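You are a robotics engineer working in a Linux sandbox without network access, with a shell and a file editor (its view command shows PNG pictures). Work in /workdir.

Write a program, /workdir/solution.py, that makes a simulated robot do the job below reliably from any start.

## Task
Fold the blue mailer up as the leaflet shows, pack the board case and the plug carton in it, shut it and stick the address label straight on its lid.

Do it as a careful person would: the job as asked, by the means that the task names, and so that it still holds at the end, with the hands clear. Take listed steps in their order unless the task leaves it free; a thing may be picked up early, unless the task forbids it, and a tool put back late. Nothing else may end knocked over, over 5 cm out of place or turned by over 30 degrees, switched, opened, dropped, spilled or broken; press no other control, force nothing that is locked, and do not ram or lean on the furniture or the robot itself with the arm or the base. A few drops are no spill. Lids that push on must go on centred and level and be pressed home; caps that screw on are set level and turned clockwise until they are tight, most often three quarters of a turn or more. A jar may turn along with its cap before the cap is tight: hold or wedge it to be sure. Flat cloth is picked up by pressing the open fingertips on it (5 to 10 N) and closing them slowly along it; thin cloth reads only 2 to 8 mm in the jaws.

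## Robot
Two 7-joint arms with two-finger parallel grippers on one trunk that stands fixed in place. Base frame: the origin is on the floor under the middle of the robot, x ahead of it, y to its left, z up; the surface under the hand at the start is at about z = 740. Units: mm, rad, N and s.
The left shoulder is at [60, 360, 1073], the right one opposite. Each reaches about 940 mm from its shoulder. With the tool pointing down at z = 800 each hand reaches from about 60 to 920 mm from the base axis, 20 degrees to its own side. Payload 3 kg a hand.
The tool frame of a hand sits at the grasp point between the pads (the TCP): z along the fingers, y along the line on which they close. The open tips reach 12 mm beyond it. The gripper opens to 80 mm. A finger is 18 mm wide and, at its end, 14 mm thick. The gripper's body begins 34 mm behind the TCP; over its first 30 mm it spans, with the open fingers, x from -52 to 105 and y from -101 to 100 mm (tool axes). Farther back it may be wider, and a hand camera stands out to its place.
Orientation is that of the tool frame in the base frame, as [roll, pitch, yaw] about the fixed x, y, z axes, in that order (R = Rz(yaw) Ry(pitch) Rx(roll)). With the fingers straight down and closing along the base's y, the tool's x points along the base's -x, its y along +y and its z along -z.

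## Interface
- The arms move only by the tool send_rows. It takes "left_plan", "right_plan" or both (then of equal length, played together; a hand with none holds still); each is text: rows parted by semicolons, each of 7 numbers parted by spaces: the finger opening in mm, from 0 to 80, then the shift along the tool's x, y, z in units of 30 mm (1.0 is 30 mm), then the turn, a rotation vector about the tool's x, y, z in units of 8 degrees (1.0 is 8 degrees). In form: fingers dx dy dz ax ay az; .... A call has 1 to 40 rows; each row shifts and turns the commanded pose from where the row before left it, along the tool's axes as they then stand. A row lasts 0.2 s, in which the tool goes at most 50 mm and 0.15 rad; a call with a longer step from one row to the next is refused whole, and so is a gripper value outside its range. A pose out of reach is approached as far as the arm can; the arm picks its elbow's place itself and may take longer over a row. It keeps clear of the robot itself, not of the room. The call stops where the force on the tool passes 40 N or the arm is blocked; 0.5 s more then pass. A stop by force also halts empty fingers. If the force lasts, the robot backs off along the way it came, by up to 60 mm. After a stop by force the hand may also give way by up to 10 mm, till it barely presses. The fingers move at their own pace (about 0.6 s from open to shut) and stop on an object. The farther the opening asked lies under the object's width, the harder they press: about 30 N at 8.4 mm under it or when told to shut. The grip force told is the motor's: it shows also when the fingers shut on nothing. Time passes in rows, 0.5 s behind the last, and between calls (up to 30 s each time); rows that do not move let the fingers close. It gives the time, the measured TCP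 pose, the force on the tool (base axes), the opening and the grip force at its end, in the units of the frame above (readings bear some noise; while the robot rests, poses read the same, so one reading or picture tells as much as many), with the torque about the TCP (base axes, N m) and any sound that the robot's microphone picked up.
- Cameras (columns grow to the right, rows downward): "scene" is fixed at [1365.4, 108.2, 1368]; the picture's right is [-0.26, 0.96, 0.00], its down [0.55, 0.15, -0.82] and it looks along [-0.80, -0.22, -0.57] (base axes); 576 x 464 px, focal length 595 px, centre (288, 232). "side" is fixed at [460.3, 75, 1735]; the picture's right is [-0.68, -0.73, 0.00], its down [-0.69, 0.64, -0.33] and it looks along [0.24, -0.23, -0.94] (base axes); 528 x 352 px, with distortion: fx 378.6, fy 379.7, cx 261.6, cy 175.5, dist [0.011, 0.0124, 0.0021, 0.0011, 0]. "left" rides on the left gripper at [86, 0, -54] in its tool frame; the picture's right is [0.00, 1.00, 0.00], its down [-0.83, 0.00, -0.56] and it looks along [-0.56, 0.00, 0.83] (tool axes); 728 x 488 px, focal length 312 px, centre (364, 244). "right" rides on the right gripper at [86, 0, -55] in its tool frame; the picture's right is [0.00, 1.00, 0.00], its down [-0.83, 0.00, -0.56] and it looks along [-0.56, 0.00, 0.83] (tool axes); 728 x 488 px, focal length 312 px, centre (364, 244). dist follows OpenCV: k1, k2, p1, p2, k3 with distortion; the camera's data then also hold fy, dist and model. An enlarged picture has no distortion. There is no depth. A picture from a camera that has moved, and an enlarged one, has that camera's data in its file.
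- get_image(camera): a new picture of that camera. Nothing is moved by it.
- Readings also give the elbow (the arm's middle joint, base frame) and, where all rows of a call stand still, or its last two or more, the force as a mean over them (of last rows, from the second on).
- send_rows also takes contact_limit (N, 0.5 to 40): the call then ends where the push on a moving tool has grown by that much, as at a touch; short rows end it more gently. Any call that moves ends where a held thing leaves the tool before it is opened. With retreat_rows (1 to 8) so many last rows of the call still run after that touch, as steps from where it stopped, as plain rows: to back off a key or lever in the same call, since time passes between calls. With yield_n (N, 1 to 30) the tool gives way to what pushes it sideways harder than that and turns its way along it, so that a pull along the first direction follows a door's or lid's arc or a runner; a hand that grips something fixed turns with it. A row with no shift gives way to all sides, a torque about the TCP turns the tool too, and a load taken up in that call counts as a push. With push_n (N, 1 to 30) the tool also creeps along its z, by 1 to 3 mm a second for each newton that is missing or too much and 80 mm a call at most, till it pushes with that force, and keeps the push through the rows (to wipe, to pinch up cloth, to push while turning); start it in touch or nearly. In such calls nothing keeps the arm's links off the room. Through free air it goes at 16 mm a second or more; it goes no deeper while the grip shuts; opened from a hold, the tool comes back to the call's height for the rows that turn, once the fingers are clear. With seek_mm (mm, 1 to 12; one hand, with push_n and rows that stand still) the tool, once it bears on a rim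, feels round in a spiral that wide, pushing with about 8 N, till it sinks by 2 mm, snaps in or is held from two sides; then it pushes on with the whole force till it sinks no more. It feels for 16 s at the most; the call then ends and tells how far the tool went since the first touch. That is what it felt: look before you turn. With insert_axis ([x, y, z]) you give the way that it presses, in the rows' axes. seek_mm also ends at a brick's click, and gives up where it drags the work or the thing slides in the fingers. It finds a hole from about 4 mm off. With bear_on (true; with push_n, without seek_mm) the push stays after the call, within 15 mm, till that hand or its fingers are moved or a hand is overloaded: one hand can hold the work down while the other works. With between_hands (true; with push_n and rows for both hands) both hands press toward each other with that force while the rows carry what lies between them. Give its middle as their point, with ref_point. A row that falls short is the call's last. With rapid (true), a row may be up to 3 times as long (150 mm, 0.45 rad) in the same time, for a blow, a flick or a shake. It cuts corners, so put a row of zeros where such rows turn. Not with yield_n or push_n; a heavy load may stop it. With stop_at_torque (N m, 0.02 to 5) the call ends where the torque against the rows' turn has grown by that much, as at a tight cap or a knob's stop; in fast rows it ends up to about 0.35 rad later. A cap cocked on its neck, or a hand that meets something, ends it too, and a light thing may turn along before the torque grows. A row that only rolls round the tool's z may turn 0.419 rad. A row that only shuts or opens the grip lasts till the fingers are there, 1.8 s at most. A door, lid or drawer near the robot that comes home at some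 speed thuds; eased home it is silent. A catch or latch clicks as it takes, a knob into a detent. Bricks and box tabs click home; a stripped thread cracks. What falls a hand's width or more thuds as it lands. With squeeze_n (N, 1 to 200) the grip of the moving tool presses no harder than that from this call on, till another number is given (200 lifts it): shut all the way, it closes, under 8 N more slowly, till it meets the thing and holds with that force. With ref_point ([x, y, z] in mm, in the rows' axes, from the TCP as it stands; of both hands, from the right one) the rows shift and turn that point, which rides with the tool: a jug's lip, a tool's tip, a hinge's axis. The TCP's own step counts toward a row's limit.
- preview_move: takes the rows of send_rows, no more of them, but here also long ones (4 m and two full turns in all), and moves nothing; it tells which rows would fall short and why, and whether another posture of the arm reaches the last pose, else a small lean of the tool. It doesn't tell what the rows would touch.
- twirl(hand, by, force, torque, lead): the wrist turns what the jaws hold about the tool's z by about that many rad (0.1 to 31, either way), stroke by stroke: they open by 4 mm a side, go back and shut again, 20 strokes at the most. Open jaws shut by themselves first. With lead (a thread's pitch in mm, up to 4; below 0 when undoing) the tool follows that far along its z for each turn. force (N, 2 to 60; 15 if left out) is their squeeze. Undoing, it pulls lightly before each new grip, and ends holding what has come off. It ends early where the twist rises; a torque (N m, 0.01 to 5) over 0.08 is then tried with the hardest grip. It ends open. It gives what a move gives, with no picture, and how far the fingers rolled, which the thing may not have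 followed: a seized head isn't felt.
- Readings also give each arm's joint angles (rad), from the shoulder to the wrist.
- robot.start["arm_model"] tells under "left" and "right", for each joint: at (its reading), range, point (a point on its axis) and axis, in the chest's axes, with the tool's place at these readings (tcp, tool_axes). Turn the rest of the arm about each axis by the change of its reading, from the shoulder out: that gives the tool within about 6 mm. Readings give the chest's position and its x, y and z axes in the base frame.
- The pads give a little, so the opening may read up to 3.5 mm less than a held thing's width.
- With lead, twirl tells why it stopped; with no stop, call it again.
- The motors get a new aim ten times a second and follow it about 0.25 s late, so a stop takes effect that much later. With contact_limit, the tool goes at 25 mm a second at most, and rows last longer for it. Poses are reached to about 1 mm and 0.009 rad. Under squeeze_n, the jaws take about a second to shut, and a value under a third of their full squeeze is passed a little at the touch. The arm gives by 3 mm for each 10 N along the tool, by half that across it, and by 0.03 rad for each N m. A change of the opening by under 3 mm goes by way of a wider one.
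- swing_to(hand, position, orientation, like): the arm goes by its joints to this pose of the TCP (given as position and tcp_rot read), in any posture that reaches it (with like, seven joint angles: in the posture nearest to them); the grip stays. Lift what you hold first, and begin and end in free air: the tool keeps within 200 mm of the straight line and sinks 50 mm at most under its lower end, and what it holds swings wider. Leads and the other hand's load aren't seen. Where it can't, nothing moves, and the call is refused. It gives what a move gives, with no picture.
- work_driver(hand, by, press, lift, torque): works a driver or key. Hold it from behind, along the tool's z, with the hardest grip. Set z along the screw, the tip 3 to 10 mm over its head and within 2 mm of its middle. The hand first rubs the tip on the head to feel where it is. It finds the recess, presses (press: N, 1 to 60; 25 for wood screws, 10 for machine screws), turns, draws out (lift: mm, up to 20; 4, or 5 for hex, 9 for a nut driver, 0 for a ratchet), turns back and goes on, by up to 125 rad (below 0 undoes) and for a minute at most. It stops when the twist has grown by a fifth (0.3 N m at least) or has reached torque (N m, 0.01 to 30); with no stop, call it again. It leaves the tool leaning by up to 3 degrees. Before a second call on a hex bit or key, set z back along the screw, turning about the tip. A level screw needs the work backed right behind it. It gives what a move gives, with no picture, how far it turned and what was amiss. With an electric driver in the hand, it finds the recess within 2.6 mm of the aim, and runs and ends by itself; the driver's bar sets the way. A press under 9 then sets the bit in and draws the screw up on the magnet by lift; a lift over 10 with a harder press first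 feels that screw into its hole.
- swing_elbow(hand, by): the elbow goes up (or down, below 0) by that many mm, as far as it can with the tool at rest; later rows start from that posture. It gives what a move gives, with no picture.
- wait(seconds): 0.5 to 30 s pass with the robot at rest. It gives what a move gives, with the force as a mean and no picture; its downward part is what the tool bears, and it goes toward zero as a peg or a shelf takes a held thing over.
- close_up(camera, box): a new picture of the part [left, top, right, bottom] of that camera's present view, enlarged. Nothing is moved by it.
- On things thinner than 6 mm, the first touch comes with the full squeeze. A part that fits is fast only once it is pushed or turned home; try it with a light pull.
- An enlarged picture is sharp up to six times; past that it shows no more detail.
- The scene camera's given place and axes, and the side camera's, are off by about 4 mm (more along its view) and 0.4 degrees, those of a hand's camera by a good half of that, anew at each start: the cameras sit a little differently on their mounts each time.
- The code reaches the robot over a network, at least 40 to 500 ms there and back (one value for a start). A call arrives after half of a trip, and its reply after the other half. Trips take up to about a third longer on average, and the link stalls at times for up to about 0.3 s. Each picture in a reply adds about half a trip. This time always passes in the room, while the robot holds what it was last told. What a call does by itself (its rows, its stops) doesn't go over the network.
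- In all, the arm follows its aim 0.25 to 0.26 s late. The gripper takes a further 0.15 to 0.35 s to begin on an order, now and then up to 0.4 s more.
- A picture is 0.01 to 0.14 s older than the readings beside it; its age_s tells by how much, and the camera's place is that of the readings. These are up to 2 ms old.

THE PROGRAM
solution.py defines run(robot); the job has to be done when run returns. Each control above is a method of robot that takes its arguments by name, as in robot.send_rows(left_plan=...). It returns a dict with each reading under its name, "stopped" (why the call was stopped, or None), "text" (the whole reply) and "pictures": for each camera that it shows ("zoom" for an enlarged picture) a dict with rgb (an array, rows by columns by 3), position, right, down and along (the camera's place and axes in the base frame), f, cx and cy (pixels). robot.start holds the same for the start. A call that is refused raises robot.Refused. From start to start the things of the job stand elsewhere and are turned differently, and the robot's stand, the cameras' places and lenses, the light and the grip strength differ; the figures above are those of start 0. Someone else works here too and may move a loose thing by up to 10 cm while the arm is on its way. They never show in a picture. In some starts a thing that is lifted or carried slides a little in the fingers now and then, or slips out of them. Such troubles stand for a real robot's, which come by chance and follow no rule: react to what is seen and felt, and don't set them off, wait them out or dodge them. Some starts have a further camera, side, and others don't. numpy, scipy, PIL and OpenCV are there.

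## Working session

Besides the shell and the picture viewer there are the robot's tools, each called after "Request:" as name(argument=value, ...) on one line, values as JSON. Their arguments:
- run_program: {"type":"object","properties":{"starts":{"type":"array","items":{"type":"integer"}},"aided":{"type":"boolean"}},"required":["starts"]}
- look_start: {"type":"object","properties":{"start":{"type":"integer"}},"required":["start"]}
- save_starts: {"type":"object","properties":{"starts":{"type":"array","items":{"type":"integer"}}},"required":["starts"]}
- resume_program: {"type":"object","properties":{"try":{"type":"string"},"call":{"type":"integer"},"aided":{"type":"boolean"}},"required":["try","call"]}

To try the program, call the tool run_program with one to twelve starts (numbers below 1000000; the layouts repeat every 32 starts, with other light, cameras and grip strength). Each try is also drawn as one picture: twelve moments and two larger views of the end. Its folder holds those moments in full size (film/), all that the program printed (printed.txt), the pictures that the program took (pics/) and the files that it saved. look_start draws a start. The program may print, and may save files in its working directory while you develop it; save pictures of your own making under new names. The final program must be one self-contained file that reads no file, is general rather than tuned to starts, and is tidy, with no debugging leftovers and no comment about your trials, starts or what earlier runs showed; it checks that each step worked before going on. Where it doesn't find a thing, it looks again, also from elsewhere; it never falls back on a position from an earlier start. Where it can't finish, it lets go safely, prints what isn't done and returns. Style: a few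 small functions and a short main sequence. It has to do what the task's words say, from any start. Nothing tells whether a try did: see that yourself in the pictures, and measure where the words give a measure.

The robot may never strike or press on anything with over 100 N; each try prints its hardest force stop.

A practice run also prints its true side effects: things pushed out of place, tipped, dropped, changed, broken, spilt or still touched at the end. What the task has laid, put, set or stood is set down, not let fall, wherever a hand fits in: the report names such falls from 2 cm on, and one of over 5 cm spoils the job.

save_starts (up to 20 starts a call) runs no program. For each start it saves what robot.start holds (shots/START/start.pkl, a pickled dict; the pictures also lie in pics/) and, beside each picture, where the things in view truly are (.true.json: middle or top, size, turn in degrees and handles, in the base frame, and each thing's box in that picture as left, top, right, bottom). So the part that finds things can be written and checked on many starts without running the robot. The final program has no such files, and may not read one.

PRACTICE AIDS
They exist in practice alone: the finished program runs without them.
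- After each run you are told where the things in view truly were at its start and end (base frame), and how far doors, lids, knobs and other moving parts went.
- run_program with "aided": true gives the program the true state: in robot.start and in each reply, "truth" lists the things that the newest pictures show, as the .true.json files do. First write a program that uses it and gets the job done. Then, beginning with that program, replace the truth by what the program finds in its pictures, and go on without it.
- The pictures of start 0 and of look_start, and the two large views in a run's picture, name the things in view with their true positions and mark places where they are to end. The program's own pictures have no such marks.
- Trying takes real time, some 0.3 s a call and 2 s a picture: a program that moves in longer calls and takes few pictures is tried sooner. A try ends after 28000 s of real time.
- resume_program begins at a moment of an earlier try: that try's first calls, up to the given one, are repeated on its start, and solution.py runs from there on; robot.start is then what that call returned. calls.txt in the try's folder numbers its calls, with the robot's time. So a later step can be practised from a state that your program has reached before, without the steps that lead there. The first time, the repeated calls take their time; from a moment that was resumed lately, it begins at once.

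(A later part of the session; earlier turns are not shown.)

```bash
cd /workdir && cat dev/core.py
```

```text
import contextlib
import itertools
import re

import cv2
import numpy as np
from scipy.optimize import least_squares
from scipy.spatial.transform import Rotation

HANDS = ('left', 'right')
SHOULDER = {'left': np.array([60., 360, 1073]), 'right': np.array([60., -360, 1073])}
TABLE = 740.0
TIP = 12.0          # the fingertips reach this far beyond the TCP
FINGER = 14.0       # thickness of a finger
ROWS = 24           # rows sent in one call
UP = np.array([0., 0, 1])
GIVE = np.array([.2, .2, .3])      # mm that an arm gives for each newton


class Trouble(Exception):
    """A step did not work."""


def need(condition, trouble):
    if not condition:
        raise Trouble(trouble)


def vec(*a):
    return np.array(a, float)


def sin(a):
    return np.sin(np.radians(a))


def cos(a):
    return np.cos(np.radians(a))


def wrap(a, period=360):
    return (a + period / 2) % period - period / 2


def bearing(v):
    return np.degrees(np.arctan2(v[1], v[0]))


def rot(axis, a):
    return Rotation.from_euler(axis, a, degrees=True).as_matrix()


def tool(heading, lean=0, side=0):
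    """Fingers down, camera toward heading; the top leans toward the camera and to its right."""
    return rot('z', heading) @ rot('y', lean) @ rot('x', side) @ np.diag([1., -1, -1])


def split(hand, p, R):
    """Heading (in the wrist's range, so that it can be interpolated) and tilt of a tool pose."""
    axis = np.cross([0, 0, 1], -R[:, 2])
    tilt = axis / (np.linalg.norm(axis) + 1e-12) * np.arctan2(np.linalg.norm(axis), -R[2, 2])
    x = Rotation.from_rotvec(-tilt).apply(R[:, 0])
    low = bearing(SHOULDER[hand] - p + 220 * R[:, 2]) % 360 - (225 if hand == 'left' else 135)
    return (bearing(x) - low) % 360 + low, tilt


class Frame:
    """A frame on the table. With side -1 its x is mirrored, so that one routine serves both ends of the box."""

    def __init__(self, origin, yaw, side=1):
        self.o, self.yaw, self.side = vec(*origin), yaw, side
        self.R = rot('z', yaw) * vec(side, 1, 1)

    def mirrored(self, side):
        return Frame(self.o, self.yaw, side)

    def at(self, x, y, yaw):
        return Frame(self.out((x, y, 0)), self.yaw + yaw)

    def near(self, other, distance, angle):
        return np.linalg.norm(self.o - other.o) < distance and abs(wrap(self.yaw - other.yaw)) < angle

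    def tool_out(self, R):
        return self.R @ R * vec(1, self.side, 1)

    def tool_into(self, R):
        return self.R.T @ R * vec(1, self.side, 1)

    def out(self, p):
        return self.o + np.asarray(p, float) @ self.R.T

    def into(self, p):
        return (np.asarray(p, float) - self.o) @ self.R


class Arms:
    """Both arms. A pose is (point midway between the fingertips, orientation, opening) in self.frame."""

    def __init__(self, robot):
        self.robot = robot
        self.frame = Frame((0, 0, 0), 0)
        self.now = robot.start if 'left_position' in robot.start else robot.wait(seconds=0.5)
        self.aim = {h: (*self.measured(h), self.now[h + '_grip_width']) for h in HANDS}
        self.off = {h: np.zeros(3) for h in HANDS}      # how far a free hand came to rest beside its aim
        self.clicks = 0

    def measured(self, hand):
        R = Rotation.from_euler('xyz', self.now[hand + '_tcp_rot']).as_matrix()
        return vec(*self.now[hand + '_position']) + TIP * R[:, 2], R

    def tip(self, hand):
        return self.frame.into(self.measured(hand)[0])

    def goal(self, hand):
        return self.frame.into(self.aim[hand][0])

    def facing(self, hand):
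        return self.frame.tool_into(self.aim[hand][1])

    def force(self, hand):
        return vec(*self.now[hand + '_wrist_force']) @ self.frame.R

    def width(self, hand):
        return self.now[hand + '_grip_width']

    def grips(self, hand, thickness):
        return abs(self.width(hand) - thickness) < 1.5 + .2 * thickness

    def absolute(self, hand, way):
        """The way's poses in the base frame; what a pose leaves out stays as it was."""
        poses = [self.aim[hand]]
        for p, R, g in ((*w, None, None, None)[:3] for w in way):
            p0, R0, g0 = poses[-1]
            poses.append((p0 if p is None else self.frame.out(p), R0 if R is None else self.frame.tool_out(R),
                          g0 if g is None else g))
        return poses[1:]

    def steps(self, hand, way, step, turn):
        out = []
        for (p0, R0, _), (p, R, g) in zip([self.aim[hand]] + way, way):
            (h0, t0), (h1, t1) = split(hand, p0, R0), split(hand, p, R)
            swing = abs(h1 - h0) + np.degrees(np.linalg.norm(t1 - t0))
            n = int(max(np.linalg.norm(p - p0) / step, swing / turn)) + 1
            for k in np.arange(1, n + 1) / n:
                Q = Rotation.from_rotvec(t0 + k * (t1 - t0)).as_matrix() @ tool(h0 + k * (h1 - h0))
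                out.append((p0 + k * (p - p0), Q, g))
        return out

    def plan(self, hand, poses):
        rows, start = [], (self.aim[hand][0] + self.off[hand], *self.aim[hand][1:])
        for (p0, R0, _), (p, R, g) in zip([start] + poses, poses):
            shift = R0.T @ (p - TIP * R[:, 2] - p0 + TIP * R0[:, 2]) / 30
            turn = Rotation.from_matrix(R0.T @ R).as_rotvec(degrees=True) / 8
            rows.append(' '.join(f'{x:.5f}' for x in (np.clip(g, 0, 80), *shift, *turn)))
        return ';'.join(rows)

    def arrive(self, hand, poses):
        self.aim[hand] = poses[-1]
        error = self.measured(hand)[0] - poses[-1][0]
        at_rest = len(poses) > 3 and np.allclose(poses[-4][0], poses[-1][0]) and np.linalg.norm(self.force(hand)) < 1.6
        self.off[hand] = .7 * error * (at_rest and 1.2 < np.linalg.norm(error) < 9)

    def play(self, ways, step, turn, retries, options):
        poses = {h: self.steps(h, way, step, turn) for h, way in ways.items()}
        n = max(map(len, poses.values()))
        poses = {h: (p + p[-1:] * n)[:n] for h, p in poses.items()}
        for i in range(0, n, ROWS):
            idle = {h: [self.aim[h]] * 3 for h in HANDS if h not in ways}
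            rows = {h + '_plan': self.plan(h, p[i:i + ROWS]) for h, p in poses.items()}
            self.now = self.robot.send_rows(**rows, **options)
            self.clicks += self.now['text'].count('click')
            for h, p in poses.items():
                self.arrive(h, p[i:i + ROWS])
            stopped = self.now['stopped']
            short = [h for h in HANDS if stopped or h + ' hand out of reach' in self.now['text']]
            for h in short:
                self.aim[h], self.off[h] = (*self.measured(h), self.aim[h][2]), np.zeros(3)
            row = i + ROWS
            if short and not stopped:
                retries -= .7
                need(retries >= 0, 'a place is out of reach')
            if stopped:
                for h, way in idle.items():
                    if np.linalg.norm(way[0][0] - self.aim[h][0]) > 1.5:
                        self.play({h: way}, 4, turn, retries - 1, {})
                if 'contact_limit' in options and 'limit at 40' not in stopped:
                    return True
                retries -= .3 if 'left the tool' in stopped else 1
                need(retries >= 0, 'an arm is held up: ' + stopped)
                row, step = i + int((re.findall(r'row (\d+)', stopped) or [1])[0]) - 1, min(step, 10)
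            for h in ways:
                self.raise_elbow(h)
            if short and row < n:
                return self.play({h: p[row:] + p[-1:] for h, p in poses.items()}, step, turn, retries, options)
        return False

    def raise_elbow(self, hand):
        """Turning the tool makes the elbow wander sideways; a free hand's elbow is brought back up."""
        p, R = self.aim[hand][:2]
        across = np.cross(p - 222 * R[:, 2] - SHOULDER[hand], UP)
        aside = (self.now[hand + '_elbow'] - SHOULDER[hand]) @ across / np.linalg.norm(across)
        if abs(aside) > 70 and np.linalg.norm(self.force(hand)) < 5 and not 1.5 < self.width(hand) < 13:
            self.now = self.robot.swing_elbow(hand=hand, by=200)
            for h in HANDS if self.now['stopped'] else ():
                self.off[h] = self.measured(h)[0] - self.aim[h][0]

    def move(self, ways, step=40, turn=8, retries=2, **options):
        """Takes each hand through its list of poses; tells whether a touch ended the move.
        A stop by force slackens both arms, so the idle hand takes up its hold again before the move goes on."""
        return self.play({h: self.absolute(h, way) for h, way in ways.items()}, step, turn, retries, options)

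    def go(self, hand, *way, **options):
        return self.move({hand: way}, **options)

    def bear(self, hand, force, axes=(1, 1, 1), tries=4, tolerance=2.0):
        """Shifts the hand's aim until it feels that force along the given axes."""
        for _ in range(tries):
            excess = (self.force(hand) - force) * axes
            if np.linalg.norm(excess) < tolerance:
                return True
            self.go(hand, (self.goal(hand) + excess * GIVE,), (), ())
        return False
```

```bash
cd /workdir && cat dev/job.py
```

```text
HINGE_X, HINGE_Y, HINGE_Z = 93.3, 56.3, 1.5
LID = 60.3
STILL = ((),) * 3
OUTWARD = {'left': 1, 'right': -1}


def stand(arms, hand):
    """Lowers the fingertips until they just touch the table, or to its level where they are past its edge."""
    x, y, _ = arms.goal(hand)
    for z in (.5, -.3, -1.1, -1.9):
        arms.go(hand, ((x, y, z),), *STILL, step=3)
        if arms.force(hand)[2] > 1.6:
            return arms.go(hand, ((x, y, z + (arms.force(hand)[2] - .5) * GIVE[2]),))
    arms.go(hand, ((x, y, z + .8 - arms.tip(hand)[2]),))


def press(arms, hand, height, force):
    arms.go(hand, ((*arms.goal(hand)[:2], height - 1 - force * GIVE[2]),), *STILL, step=4)
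    arms.bear(hand, force * UP, axes=(.6, .6, 1), tolerance=3)


def nudge(arms, hand, out, push):
    """Creeps inward until an edge pushes back, apart from the drag of the table under the fingertips."""
    for _ in range(10):
        f = arms.force(hand)
        missing = push + np.clip(f[2], 0, 4) - f @ out
        if missing < 1:
            return True
        arms.go(hand, (arms.goal(hand) - .5 * missing * out + max(0, f[2] - 1.5) * GIVE * UP,), (), ())
    return False


def lift_edge(arms, hand, out, radius, push, angle, lean=0.0):
    """Raises a flat panel by rubbing its edge upward. The hand stands on the table 5 mm outside the edge.
    The first stroke only leaves the edge standing clear of the table; the second takes it higher up the finger."""
    foot, R = arms.goal(hand), arms.facing(hand)

    def arc(rest, a, slack=0.0):
        tip = Rotation.from_rotvec(np.cross(UP, out) * lean * max(0, a - 15), degrees=True).as_matrix()
        turn = radius * ((cos(a) - cos(rest)) * out + (sin(a) - sin(rest)) * UP)
        return corner + turn + FINGER * tip @ out + slack * out, tip @ R
    for rest, top in ((0, 29), (4, angle)):
        arms.go(hand, (foot - 6 * out,), *STILL, step=3)
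        nudge(arms, hand, out, push)
        corner = arms.goal(hand) - FINGER * out
        arms.go(hand, *[arc(rest, a) for a in np.linspace(rest, top, int(top / 4))], step=12)
        if not rest:
            arms.go(hand, *[arc(0, 29 - 3 * k, k) for k in range(1, 8)], (foot + 3 * UP + 3 * out, R), (foot,), step=12)


def crease_back(arms, holder, worker):
    arms.move({worker: [((55, 134, 8),), *STILL], holder: [((-20, -74, 12),), *STILL]})
    stand(arms, worker)
    press(arms, holder, 5.5, 14)
    lift_edge(arms, worker, vec(0, 1, 0), 170.8, 5, 84, lean=.4)
    arms.go(worker, ((55, 60, 150),), ((55, 140, 120),), ((55, 150, 60), tool(180, 0, 35)))


def raise_front(arms, holder, worker):
    def finger(y, z):
        return vec(54, y, z) + FINGER * vec(0, cos(35), -sin(35)), tool(180, 0, 35)

    def behind(a):
        r = np.interp(a, (45, 110, 150), (52, 45, 43))
        return finger(HINGE_Y + r * cos(a), HINGE_Z + r * sin(a))
    arms.move({holder: [((-20, -80, 30),), ((10, -80, 100), tool(-90, 14), 76), ((10, 8, 100),), ((10, 8, 56),)],
               worker: [finger(130, 52), finger(92, 50)]}, step=20)
    arms.move({holder: [((10, 10, 26),), ((10, 12, 10),), *STILL], worker: [finger(92, 42), behind(44)]}, step=4)
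    press(arms, holder, 4.5, 18)
    arms.go(worker, *[behind(a) for a in range(50, 96, 5)], (), behind(70), behind(44), step=6)
    arms.go(holder, ((10, 12, 12),), ((10, -32, 12), tool(-90, 8)), *STILL, step=10)
    press(arms, holder, 4, 20)
    arms.go(worker, *[behind(a) for a in range(50, 156, 5)], *STILL, step=6)
    arms.robot.wait(seconds=20)
    arms.go(worker, *[behind(a) for a in range(140, 59, -10)], ((54, 125, 90),))
    arms.go(holder, ((10, -28, 30), tool(-90)), ((10, -28, 200),), ((0, -200, 260),))


def pinch_front(arms, hand, x, lean, z):
    R = tool(180, lean)
    arms.go(hand, ((x - 66 * sin(lean), 68, z + 66), R, 46), ((x, 66, z),), *STILL)
    arms.go(hand, ((x, HINGE_Y, z), R, 0), *STILL)
    need(arms.grips(hand, 3.5), 'the front wall is not between the fingers')


def let_go(arms, hand, facing=None):
    """Opens the fingers, takes the palm forward from the lid, and draws back along the tool."""
    p, R = arms.goal(hand) + (0, 11, 0), arms.facing(hand) if facing is None else facing
    arms.go(hand, (None, None, 46), *STILL, *STILL, (p, R), (p - 70 * R[:, 2],))


def raise_back(arms, holder, worker, start):
    """The holder presses on a side panel while the worker swings the lid, and with it the back wall, forward."""
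    def behind(a):
        R = tool(-90, np.interp(a, (40, 90, 125, 160), (0, 42, 42, 22)))
        r = np.interp(a, (40, 90, 125, 150), (219, 194, 74, 66))
        touch = vec(-20, -HINGE_Y - r * cos(a), HINGE_Z + r * sin(a))
        return touch + 10 * R[:, 0] + np.interp(a, (40, 90), (26, 0)) * R[:, 2], R
    arms.move({holder: [((-196, 48, 150), tool(190, -3, 22), 0), ((-196, 26, 16),), *STILL],
               worker: [((-20, -266, 200), tool(-90), 0), (behind(start - 3)[0] - (0, 6, 0), behind(start - 3)[1])]})
    press(arms, holder, 8, 18)
    arms.go(worker, *[behind(a) for a in np.linspace(start - 3, 90, 12)], step=20)
    arms.go(worker, *[behind(a) for a in np.linspace(92, 125, 8)], step=20)
    arms.go(worker, *[behind(a) for a in range(128, 150, 3)], *STILL)
    for a in (152, 155, 158, 161, 164):
        arms.go(worker, behind(a), *STILL)
        if arms.force(worker)[2] > 25:
            break
    arms.robot.wait(seconds=25)
    arms.go(worker, *[behind(a) for a in np.linspace(150, 110, 6)], ((-20, -140, 150),), ((-20, -200, 270), tool(-90)), step=25)
    arms.go(holder, ((-196, 32, 60),), ((-170, 70, 120), tool(180)))


def slide(arms, hand, *targets):
    """Slides the box, held by a wall, through the target frames."""
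    p, R = arms.goal(hand), arms.facing(hand)
    for target in targets:
        start, end = arms.frame, target.mirrored(arms.frame.side)
        frames = [Frame(start.o + k * (end.o - start.o), start.yaw + k * (end.yaw - start.yaw), end.side)
                  for k in np.linspace(0, 1, 10)]
        arms.frame = end
        arms.go(hand, *[(end.into(f.out(p)), end.tool_into(f.tool_out(R))) for f in frames], *STILL, step=15, turn=5)


def fold_ears(arms, hand):
    back = [((125, -34, 30), tool(-5, 31, -7), 78), ((125, -17, 33), tool(5, 35, 0), 78), ((116, -9, 35), tool(25, 31, 5), 68),
            ((102, -2, 35), tool(41, 26, 14), 59), ((83, 2, 32), tool(57, 22, 21), 52),
            ((60, -2, 31), tool(73, 23, 23), 48), ((44, -11, 31), tool(84, 24, 24), 48),
            ((31, -25, 30), tool(94, 25, 25), 48)]
    arms.go(hand, ((190, -100, 150), tool(0, 33, -12), 0), ((170, -114, 50),), ((118, -114, 40),), *STILL, step=25)
    arms.go(hand, (None, None, 80), *STILL, ((118, -102, 40),), *STILL, step=5)
    arms.go(hand, ((170, -110, 46),), ((185, -70, 90),), ((170, -36, 50), *back[0][1:]), ((155, -36, 34),), *STILL, step=20)
    arms.go(hand, back[0], *STILL, step=10)
    for b in back[1:]:
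        arms.go(hand, b, (), (), step=8, turn=5)
    arms.robot.wait(seconds=4)
    arms.go(hand, *back[-2:3:-1], ((105, 0, 45),), ((135, 10, 110),), ((165, 85, 90), tool(90, 20), 80), step=15)

    def front(a):
        return vec(90 + 47 + 36 * cos(a), HINGE_Y - 36 * sin(a), 30),
    arms.go(hand, front(-60), *STILL)
    arms.go(hand, *[front(a) for a in range(-40, 121, 10)], *STILL, step=5)
    arms.robot.wait(seconds=4)
    arms.go(hand, *[front(a) for a in range(110, 20, -15)], ((175, 30, 90),), ((185, 40, 130), tool(50, 10)), *STILL)


def raise_side(arms, holder, worker):
    """The holder tips the box, so that the worker gets a finger under the side panel's edge and swings it up."""
    def corner(x, z, side, lean=0, g=0):
        R = tool(90, lean, side)
        return vec(x, 6, z) + (FINGER + g / 2) * R[:, 1], R, g
    p, R = arms.goal(holder), arms.facing(holder)
    pivot, tip = vec(-110, 0, 0), rot('y', -9)
    arms.move({holder: [(pivot + tip @ (arms.tip(holder) - pivot), tip @ R)]}, turn=3)
    arms.move({worker: [corner(222, 110, 22), corner(220, 28, 22), *STILL]})
    arms.go(worker, corner(204, 28, 22), *STILL, step=5)
    arms.move({holder: [(p, R)], worker: [corner(195, 28, 22)]}, step=3, turn=3)
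    arms.go(worker, corner(184, 46, 24), corner(171, 60, 26), corner(158, 70, 26), *STILL, step=6)
    arms.go(worker, corner(136, 80, 26), corner(115, 85, 25), corner(93, 88, 22), *STILL, step=6)
    arms.go(worker, corner(72, 95, 18, 10, 35), corner(52, 88, 15, 15, 70), *STILL, step=5)
    arms.go(worker, corner(42, 76, 14, 20, 70), corner(38, 66, 12, 23, 70), *STILL, step=5)


def straddle(arms, hand):
    arms.go(hand, ((88, 6, 47), tool(90, 23, 8)), *STILL, step=4)
    for x, z, side, g in ((77, 47, 4, 46), (80, 39, 0, 37), (83, 34, 0, 28)):
        arms.go(hand, ((x, 6, z), tool(90, 23, side), g), *STILL, step=4)


def lock_side(arms, hand):
    """Pinches the double wall together, rocking it so that the tabs pass over the floor, and presses them home."""
    arms.clicks = 0
    for x, side, g in ((84, -6, 24), (86, -6, 17), (87, 0, 14), (88, 6, 11), (89, 12, 6), (90, 0, 6),
                       (90, 0, 0), (91, -5, 0), (90, 10, 0), (91, 0, 0)):
        if g or arms.clicks < 2:
            arms.go(hand, ((x, 6, 33), tool(90, 23, side), g), *STILL, step=4, turn=3)
    arms.go(hand, (None, None, 40), *STILL, ((90, 34, 100),), (None, None, 0), *STILL, ((86, 6, 72),), *STILL)
    for z in range(66, 50, -2):
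        arms.go(hand, ((86, 6, z),), *STILL)
        if arms.force(hand)[2] > 15:
            break
    arms.go(hand, ((86, 20, 110),), ((170, 50, 150), tool(60, 20), 60), *STILL)


def pinch_side(arms, hand):
    arms.go(hand, ((89, 40, 110), tool(90, 16), 40), ((89, 20, 42),), *STILL)
    arms.go(hand, (None, None, 0), *STILL)
    need(arms.grips(hand, 10), 'the side wall is not between the fingers')


def radius(hand, p):
    return np.linalg.norm((p - SHOULDER[hand])[:2])


def reaching(hand, p, z, tilt):
    """Pose for closed fingers over a far point; the tool leans toward the shoulder no more than it must."""
    lean, heading = np.interp(radius(hand, p), (770, 800, 840, 880), (8, 12, 25, 38)), bearing(p - SHOULDER[hand])
    return vec(p[0] - 6 * cos(heading), p[1] - 6 * sin(heading), z), tool(heading, -lean, tilt), 0


def draw_nearer(arms, hand, spot, end, tilt):
    """Presses on an item and drags it."""
    arms.go(hand, reaching(hand, spot, 32, tilt), *STILL)
    arms.go(hand, reaching(hand, spot, 21, tilt), *STILL, step=4)
    for p in np.linspace(spot, end, 2 + int(np.linalg.norm(end - spot) / 45)):
        arms.go(hand, reaching(hand, p, arms.goal(hand)[2], tilt), *STILL, step=10)
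        arms.bear(hand, 6 * UP, axes=UP, tolerance=1.5)
    arms.go(hand, reaching(hand, end, 110, tilt), *STILL)


def above(hand, item, z):
    """Pose from which the jaws close across an item, with the camera on the shoulder's side."""
    back = bearing(SHOULDER[hand] - item.o)
    heading = back + wrap(item.yaw - back, 180)
    return vec(item.o[0] + 7 * cos(heading), item.o[1] + 7 * sin(heading), z), tool(heading, 4), 80


def take(arms, hand, item):
    arms.go(hand, above(hand, item, 30), *STILL)
    arms.go(hand, above(hand, item, 6), *STILL, step=8)
    arms.go(hand, (None, None, 0), *STILL)
    arms.go(hand, above(hand, item, 105)[:2], *STILL, step=20)


def put_in(arms, hand, x, width):
    side = OUTWARD[hand]
    arms.go(hand, ((side * 255, -170, 105), tool(90, 4)), ((side * 255, 10, 105),), ((x, 10, 105),), ((x, 6, 80),), *STILL, step=30)
    need(arms.grips(hand, width), 'the item has slipped out of the fingers')
    arms.go(hand, ((x, 6, 24),), *STILL, step=10)
    for z in range(19, 8, -2):
        arms.go(hand, ((x, 6, z),), *STILL)
        if arms.force(hand)[2] > 3:
            break
    arms.go(hand, (None, None, width + 9), *STILL)
    arms.go(hand, ((x, 12, 75),), ((x, 16, 110), None, 80), *STILL)


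def fold_wing(arms, hand):
    """With the hand level, the front finger swings the wing round, and the jaws then pinch it flat on the lid."""
    def front_finger(a, g):
        r, corner = (np.interp(a, (0, 90), (38, 44)), FINGER) if a <= 90 else (30, 0)
        return vec(85 + r * cos(a) + 1.5 * sin(a), -54 + r * sin(a) - 1.5 * cos(a) - corner - g / 2, 118), tool(0, 70), g
    arms.go(hand, ((215, -60, 150), tool(0, 35), 36), ((175, -110, 145), tool(0, 50)), ((150, -108, 128), tool(0, 70)), front_finger(-20, 36), *STILL)
    arms.go(hand, *[front_finger(a, 36) for a in range(-10, 91, 10)], *STILL, step=6)
    for a, g in ((105, 35), (120, 31), (135, 26), (150, 20), (165, 13)):
        arms.go(hand, front_finger(a, g), *STILL, step=5)
    arms.go(hand, ((55, -52, 118), None, 0), *STILL)
    arms.robot.wait(seconds=10)
    arms.go(hand, front_finger(130, 34), *STILL, front_finger(100, 40), ((130, -45, 125),), ((165, -40, 135), tool(0, 60)), ((215, -20, 150), tool(0, 30)), step=15)


def flap_point(lid, flap, r):
    """A point on the tuck flap's outer face, r from its crease, and that face's normal."""
    a = lid + flap
    normal = vec(0, -cos(a), sin(a))
    return vec(-28, -55.3 + 109 * sin(lid) + r * sin(a), 61.2 + 109 * cos(lid) + r * cos(a)) + 1.5 * normal, normal


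def on_flap(lid, flap, r, lean=14, side=-12):
    """Pose in which the closed fingertips' rounded edge bears on the tuck flap."""
    (touch, normal), R = flap_point(lid, flap, r), tool(90, lean, side)
    return touch + 4 * normal - 5 * np.sign(normal @ -R[:, 0]) * R[:, 0] + 4 * R[:, 2], R, 0


def under_flap(lid, flap, lean):
    """Pose in which the flap's free edge rests against the side of the closed fingers."""
    R = tool(90, lean, -12)
    return flap_point(lid, flap, 50)[0] + 9 * R[:, 0] + 10 * R[:, 2], R, 0


def hold_wall_down(arms, holder):
    arms.go(holder, ((150, 0, 120), tool(0, 38), 70), ((95, 0, 72),), *STILL)
    press(arms, holder, 61, 22)


def swing_lid(arms, hand, start):
    arms.go(hand, ((-150, -60, 260), tool(90, 0, -25), 0), ((-30, -95, 250),), on_flap(start - 8, 0, 36, 0, -25), *STILL)
    arms.go(hand, *[on_flap(a, 0, 38, 0, -25) for a in np.arange(start, 79, 6)], on_flap(82, 0, 42, 12), *STILL, step=15)


def crease_flap(arms, hand):
    """Bends the flap down over the front wall, then pushes its free edge up and in."""
    arms.go(hand, *[on_flap(88, a, 42, 12) for a in (0, 12, 24, 36, 46)], *STILL, step=4)
    for clear in range(1, 12, 2):
        p, R, _ = under_flap(87, 52, 11)
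        arms.go(hand, (p + (0, clear, 0), R), *STILL, step=4)
        if arms.force(hand)[2] < 7:
            break
    for lid, flap, lean in ((80, 70, 12), (70, 86, 14), (62, 92, 16), (56, 98, 18), (50, 112, 20), (46, 124, 22)):
        arms.go(hand, under_flap(lid, flap, lean), *STILL, step=5)
    arms.robot.wait(seconds=6)
    arms.go(hand, under_flap(51, 100, 18), under_flap(53, 80, 14), under_flap(53, 60, 14), ((-28, 105, 115),), ((-40, 80, 140),), *STILL, step=8)


def tuck_flap(arms, hand):
    """Bends the flap in and draws the lid down by it, until its edge is behind the front wall."""
    for lid, flap in ((53, 55), (54, 75), (54, 90), (54, 105), (53, 119), (60, 119), (66, 118), (69, 115), (71, 112)):
        arms.go(hand, on_flap(lid, flap, 29), *STILL, step=5)
    arms.go(hand, ((-28, 85, 70),), *STILL, step=5)


def press_lid(arms, holder, worker):
    arms.move({holder: [((110, 0, 90),), ((230, -20, 150),)], worker: [((-40, 85, 140),)]})
    arms.go(worker, ((0, 26, 140), tool(90, 4)), ((0, 26, 100),), *STILL, step=15)
    for z in (80, 68, 62, 59, 57, 55):
        arms.go(worker, ((0, 34, z),), *STILL, step=5)
        if arms.force(worker)[2] > 12:
            break
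    arms.go(worker, ((0, 40, 140),), ((-200, 40, 150), tool(150), 80), *STILL)


def peel_label(arms, hand):
    """Pinches the label's overhanging end and lifts it off the feeder."""
    arms.go(hand, ((0, 62, 96), None, 26), ((0, 56, 80),), *STILL)
    arms.go(hand, ((0, 42, 77),), ((0, 30, 77),), *STILL, step=8)
    arms.go(hand, ((0, 30, 79), None, 14), *STILL, ((0, 30, 84), None, 0), *STILL)
    arms.go(hand, ((0, 27, 100),), ((0, 22, 120),), ((0, 16, 140),), ((0, 16, 165),), step=6)


def lay_label(arms, holder, worker, x):
    """Lays the label down from its far end on; the worker holds it while the holder's finger slips out from under it."""
    def held(a):
        return (x, -43 + 71 * cos(a), LID + 71 * sin(a)), tool(180, 0, 50)
    arms.go(holder, (vec(0, 0, 40) + held(45)[0], held(45)[1]), *STILL)
    arms.go(holder, held(45), *STILL, step=5)
    arms.go(holder, *[held(a) for a in (38, 31, 24, 17, 11)], *STILL, step=3)
    arms.go(worker, ((x + 170, -70, 130), tool(-40, 36), 0), ((x + 45, -50, 95), tool(-55, 40)), ((x + 8, -26, LID + 14),), *STILL)
    press(arms, worker, LID + 4, 6)
    p, R = arms.goal(holder), arms.facing(holder)
    arms.go(holder, (p - 6 * R[:, 1], R, 12), *STILL)
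    arms.go(holder, (p - 6 * R[:, 1] + vec(0, 45, 0),), *STILL, step=4)
    arms.go(holder, ((x - 20, 80, 120),), ((-150, 40, 140), tool(150, -12, 40)), ((-210, -20, 150), tool(150)), ((-230, -20, 150), tool(170, 20)), turn=6)


def rub_label(arms, hand, x):
    arms.go(hand, (arms.goal(hand) + 15 * UP,), ((x, -32, LID + 12), tool(-90)))
    for y in (-32, -16, 0, 16, 32):
        for g in (0, 32):
            arms.go(hand, ((x, y, LID + 7), None, g), (), ((x, y, LID + 2),), ((x, y, LID - 2.5),), *STILL)
            arms.go(hand, ((x, y, LID + 7),))
    arms.go(hand, ((x, 20, 130),), ((170, 20, 160), tool(0, 0), 80), *STILL)
```

```bash
cd /workdir && cat dev/steps.py
```

```text
# ---------------------------------------------------------------- the steps: look, act, look again

FLOOR = Frame((0, 0, TABLE), 0)
LABEL = 'address label'
LABEL_X = -19       # where the leaflet shows the label on the lid


def look_round(arms, eyes):
    """Gives pictures from where the hands are, and then from two other places of the hands that are free."""
    yield eyes.look()
    free = [h for h in HANDS if arms.goal(h)[2] > 95]
    for turn in (20, -20) if free else ():
        home = {h: [(arms.goal(h), arms.facing(h))] for h in free}
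        arms.move({h: [(p + 30 * UP, rot('z', turn) @ R), *STILL] for h, [(p, R)] in home.items()})
        views = eyes.look()
        arms.move(home)
        yield views


def see_mailer(arms, eyes, expected={}):
    """Finds the mailer and works in its frame from now on; gives its crease angles."""
    need(any(eyes.find_mailer(views, expected) for views in look_round(arms, eyes)), 'the mailer is not to be seen')
    arms.frame = eyes.box(arms.frame.side)
    return eyes.shape


def see(arms, eyes, name, near, within, ground=WOOD):
    found = next(filter(None, (eyes.find(views, name, near, within, ground) for views in look_round(arms, eyes))), None)
    need(found, f'the {name} is not to be seen')
    return found


def survey(arms, eyes):
    """Finds the blank, sets the cameras right on it, and gives the table's frame."""
    for shift in (0, 60, -60):
        if eyes.find_blank(eyes.look()):
            break
        arms.frame = FLOOR
        arms.move({h: [((520 + shift, 300 * OUTWARD[h], 300), tool(180, -10), 80), *STILL] for h in HANDS})
    else:
        raise Trouble('the blank is not to be seen')
    middle, views = eyes.box().out((0, -50, 0)), []
    arms.frame = Frame(middle, bearing(middle) / 2)
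    for x, y, z, turn in ((0, 130, 200, 0), (50, 115, 170, 80)):
        arms.move({h: [((x, OUTWARD[h] * y, z), tool(180 - OUTWARD[h] * turn, 20), 80), *STILL] for h in HANDS})
        views += eyes.look()
    need(eyes.find_blank(views), 'the blank has moved')
    label = eyes.find(views, LABEL, middle + FEEDER * UP, 500) or see(arms, eyes, LABEL, middle + FEEDER * UP, 500)
    eyes.label = Frame(label.o, bearing(middle) + wrap(label.yaw - bearing(middle), 180))
    eyes.table = table_edge(views, eyes.label)


def hands_at_blank(arms, eyes):
    """The hand on the front wall's side, then the one on the lid's side."""
    side = 1 if cos(eyes.shape['yaw'] - eyes.table.yaw) > 0 else -1
    arms.frame = eyes.box(side)
    return HANDS[::side]


def fold_front(arms, eyes):
    worker, holder = hands_at_blank(arms, eyes)
    for _ in range(3):
        aimed_at = arms.frame
        arms.move({worker: [((55, 134, 60), tool(180, 0, 2), 0), *STILL], holder: [((-20, -74, 60), tool(-90, 22), 60), *STILL]})
        see_mailer(arms, eyes)
        if arms.frame.near(aimed_at, 8, 3):
            break
    crease_back(arms, holder, worker)
    raise_front(arms, holder, worker)
    need(see_mailer(arms, eyes, {'front': 86, 'back': 30})['front'] > 70, 'the front wall has sprung back')


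def fold_back(arms, eyes):
    holder, worker = hands_at_blank(arms, eyes)
    raise_back(arms, holder, worker, min(eyes.shape['back'], 80))
    ears = {('back ear', s): -40 for s in (1, -1)}
    need(see_mailer(arms, eyes, {'front': 72, 'back': 92, **ears})['back'] > 78, 'the back wall has sprung back')


def place_mailer(arms, eyes, hand, *places):
    """Slides the mailer through places in the table's frame."""
    turns = 360 * round((arms.frame.yaw - eyes.table.yaw - places[0][2]) / 360 - .1)
    slide(arms, hand, *[eyes.table.at(x, y, yaw + turns) for x, y, yaw in places])
    eyes.shape.update(x=arms.frame.o[0], y=arms.frame.o[1], yaw=arms.frame.yaw)


def check_place(arms, eyes, expected={}):
    wanted = arms.frame
    see_mailer(arms, eyes, expected)
    need(arms.frame.near(wanted, 25, 12), 'the mailer has not followed the hand')


def turn_sideways(arms, eyes):
    """Turns the front wall away from the robot, so that each hand has one end of the box before it."""
    hand, _ = hands_at_blank(arms, eyes)
    pinch_front(arms, hand, -68, 18, 34)
    yaw = wrap(arms.frame.yaw - eyes.table.yaw)
    past_feeder = [(155, -115, yaw - 25), (160, -115, -90)] if yaw > -65 else []
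    place_mailer(arms, eyes, hand, *past_feeder, (235, -112, -90))
    let_go(arms, hand, tool(180, 32))
    check_place(arms, eyes, {'front': 86})


def hold_front(arms, eyes, side):
    """The hand from the other end holds the front wall; gives the hand that is free to work at this end."""
    holder, worker = HANDS[::side]
    arms.frame = eyes.box(side)
    if not arms.grips(holder, 3.5):
        pinch_front(arms, holder, *((-60, 28, 35) if side > 0 else (-52, 34, 40)))
        arms.bear(holder, 8 * UP)
    return holder, worker


def turn_ears_in(arms, eyes, side):
    holder, worker = hold_front(arms, eyes, side)
    if side < 0:
        place_mailer(arms, eyes, holder, (190, -112, -90))
        check_place(arms, eyes)
    fold_ears(arms, worker)
    ears = {('front ear', side): 90, ('back ear', side): 87}
    shape = see_mailer(arms, eyes, {**ears, 'front': 90, 'back': 86})
    need(min(shape[ear] for ear in ears) > 55, 'an ear has sprung back')


def roll_side(arms, eyes, side):
    holder, worker = hold_front(arms, eyes, side)
    if eyes.shape['side', side] < 25:
        raise_side(arms, holder, worker)
        straddle(arms, worker)
    else:
        arms.go(worker, ((88, 20, 110), tool(90, 23), 70), ((84, 6, 40),), ((84, 6, 34), None, 34), *STILL, step=15)
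    lock_side(arms, worker)
    eyes.shape.update({(name, side): 90 for name in ('front ear', 'back ear', 'rim', 'lining')})
    need(see_mailer(arms, eyes, {('side', side): 90})['side', side] > 80 and arms.clicks > 1, 'the tabs have not clicked home')
    let_go(arms, holder)
    arms.go(holder, ((-170, 70, 150), tool(150, 20)), *STILL)
    see_mailer(arms, eyes)


def turn_round(arms, eyes):
    """Turns the open front to the robot and draws the box near, away from the items."""
    arms.frame = eyes.box()
    arms.go('left', ((-260, 0, 200), tool(180)))
    pinch_side(arms, 'right')
    place_mailer(arms, eyes, 'right', (200, -115, -270), (115, -115, -270))
    let_go(arms, 'right')
    arms.go('right', ((60, 30, 115), tool(90, 5)), ((-220, 20, 125), tool(150, 10), 80))
    arms.go('left', ((220, 20, 135), tool(30, 10), 80), *STILL)
    check_place(arms, eyes)


def beside_lid(arms, eyes, hand):
    arms.frame = eyes.box()
    arms.go(hand, ((OUTWARD[hand] * 255, -170, 115), tool(90), 80), *STILL)


def fetch(arms, eyes, name):
    """Brings a hand over the item, dragging the item nearer first where it lies too far off."""
    for hand in HANDS:
        beside_lid(arms, eyes, hand)
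    item = see(arms, eyes, name, eyes.table.out((380, -220, 0)), 330)
    beside = eyes.box().into(item.o)[0]
    hand, tilt = ('left', -16) if beside > 0 else ('right', np.interp(beside, (-220, -130), (-10, 18)))     # away from lid and leaflet
    arms.frame = FLOOR
    for _ in range(6):
        far = radius(hand, item.o) > 785
        line = np.linspace(item.o, eyes.table.out((300, -50 if hand == 'left' else -330, 0)), 60)
        arms.go(hand, (reaching(hand, line[12], 110, tilt)[0], reaching(hand, item.o, 0, tilt)[1], 80) if far else above(hand, item, 105), *STILL)
        aimed_at, item = item, see(arms, eyes, name, item.o, 150)
        if item.near(aimed_at, 15, 20):
            if not far:
                return hand, item
            end = next((p for p in line if radius(hand, p) < 770), line[-1])
            draw_nearer(arms, hand, item.o, end, tilt)
            item = see(arms, eyes, name, end, 150)
    raise Trouble(f'the {name} does not come within reach')


def pack(arms, eyes, name, x, width):
    hand, item = fetch(arms, eyes, name)
    take(arms, hand, item)
    need(arms.grips(hand, width), f'the {name} has slipped out of the fingers')
    see_mailer(arms, eyes)
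    put_in(arms, hand, x, width)
    inside = arms.frame.into(see(arms, eyes, name, arms.frame.out((x, 0, CARD)), 60, BLUE).o)
    arms.go(hand, ((OUTWARD[hand] * 255, 10, 130),), *STILL)
    need(abs(inside[0] - x) < 15, f'the {name} is not at its place in the box')
    see_mailer(arms, eyes)


def turn_wing_in(arms, eyes, side):
    worker, holder = HANDS[::side]
    arms.frame = eyes.box(side)
    arms.go(holder, ((-200, 50, 135), tool(180, 10)), ((-40, 70, 135),))
    pinch_front(arms, holder, -25, 6, 38)
    if side > 0:
        place_mailer(arms, eyes, holder, (200, -115, -270))
    arms.bear(holder, 8 * UP)
    see_mailer(arms, eyes)
    fold_wing(arms, worker)
    let_go(arms, holder)
    arms.go(holder, ((-60, 70, 135),), ((-215, 30, 150), None, 80), *STILL)
    need(see_mailer(arms, eyes, {('wing', side): 100})['wing', side] > 80, 'a wing has sprung back')


def shut_lid(arms, eyes):
    arms.frame = eyes.box()
    arms.go('right', ((-200, 30, 260), tool(120)))
    hold_wall_down(arms, 'left')
    swing_lid(arms, 'right', eyes.shape['lid'])
    crease_flap(arms, 'right')
    tuck_flap(arms, 'right')
    press_lid(arms, 'left', 'right')
    eyes.shape.update({('wing', 1): 90, ('wing', -1): 90})
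    need(see_mailer(arms, eyes, {'lid': 90, 'flap': 88})['lid'] > 82, 'the lid has not stayed shut')


def stick_label(arms, eyes):
    for _ in range(3):
        arms.frame = eyes.label
        arms.go('right', ((0, 70, 190), tool(180, 0, 50), 80), *STILL)
        seen = see(arms, eyes, LABEL, eyes.label.o + FEEDER * UP, 130)
        eyes.label = Frame(seen.o, eyes.label.yaw + wrap(seen.yaw - eyes.label.yaw, 180))
        if eyes.label.near(arms.frame, 10, 5):
            break
    arms.frame = eyes.label
    peel_label(arms, 'right')
    need(not eyes.find(eyes.look(), LABEL, eyes.label.o + FEEDER * UP, 10), 'the label has stayed on its feeder')
    see_mailer(arms, eyes)
    lay_label(arms, 'right', 'left', LABEL_X)
    rub_label(arms, 'left', LABEL_X)
    need(see_mailer(arms, eyes)['lid'] > 82, 'the lid has opened')
    label = see(arms, eyes, LABEL, arms.frame.out((LABEL_X, 0, LID + 2)), 50, BLUE)
    need(abs(wrap(label.yaw - arms.frame.yaw, 180)) < 8, 'the label is askew')


def back_off(arms):
    """Sets down what a hand still holds, opens the fingers and takes both hands clear."""
    arms.frame = FLOOR
    for hand in HANDS:
        if arms.aim[hand][2] == 0 and arms.width(hand) > 30:
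            arms.go(hand, ((*arms.goal(hand)[:2], 4),), step=10, contact_limit=5)
        arms.go(hand, (None, None, arms.width(hand) + 12), *STILL)
        p, rise = arms.goal(hand), -arms.facing(hand)[:, 2]
        arms.go(hand, (p + np.clip(130 - p[2], 0, 80) * rise,), ((None, None, 80)), *STILL, step=15)


STEPS = (('looking over the table', survey),
         ('raising the front wall', fold_front),
         ('raising the back wall', fold_back),
         ('turning the box sideways', turn_sideways),
         ('turning the first ears in', turn_ears_in, 1),
         ('rolling the first side wall', roll_side, 1),
         ('turning the other ears in', turn_ears_in, -1),
         ('rolling the other side wall', roll_side, -1),
         ('turning the box round', turn_round),
         ('packing the board case', pack, 'board case', -29, 54),
         ('packing the plug carton', pack, 'plug carton', 37, 40),
         ('turning the first wing in', turn_wing_in, 1),
         ('turning the other wing in', turn_wing_in, -1),
         ('shutting the lid', shut_lid),
         ('sticking the label on', stick_label))


def run(robot):
    arms, eyes = Arms(robot), Eyes(robot)
    for number, (name, step, *details) in enumerate(STEPS):
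        for attempt in range(3):
            try:
                if attempt and number:
                    see_mailer(arms, eyes, {k: eyes.shape[k] for k in ('front', 'back', 'lid', 'flap', ('side', 1), ('side', -1))})
                step(arms, eyes, *details)
                break
            except (Trouble, robot.Refused) as trouble:
                print(f'Trouble in {name}: {trouble}')
                with contextlib.suppress(Trouble, robot.Refused):
                    back_off(arms)
        else:
            return print('Not done: ' + ', '.join(step[0] for step in STEPS[number:]))
    print('The mailer is packed, shut and labelled.')
```

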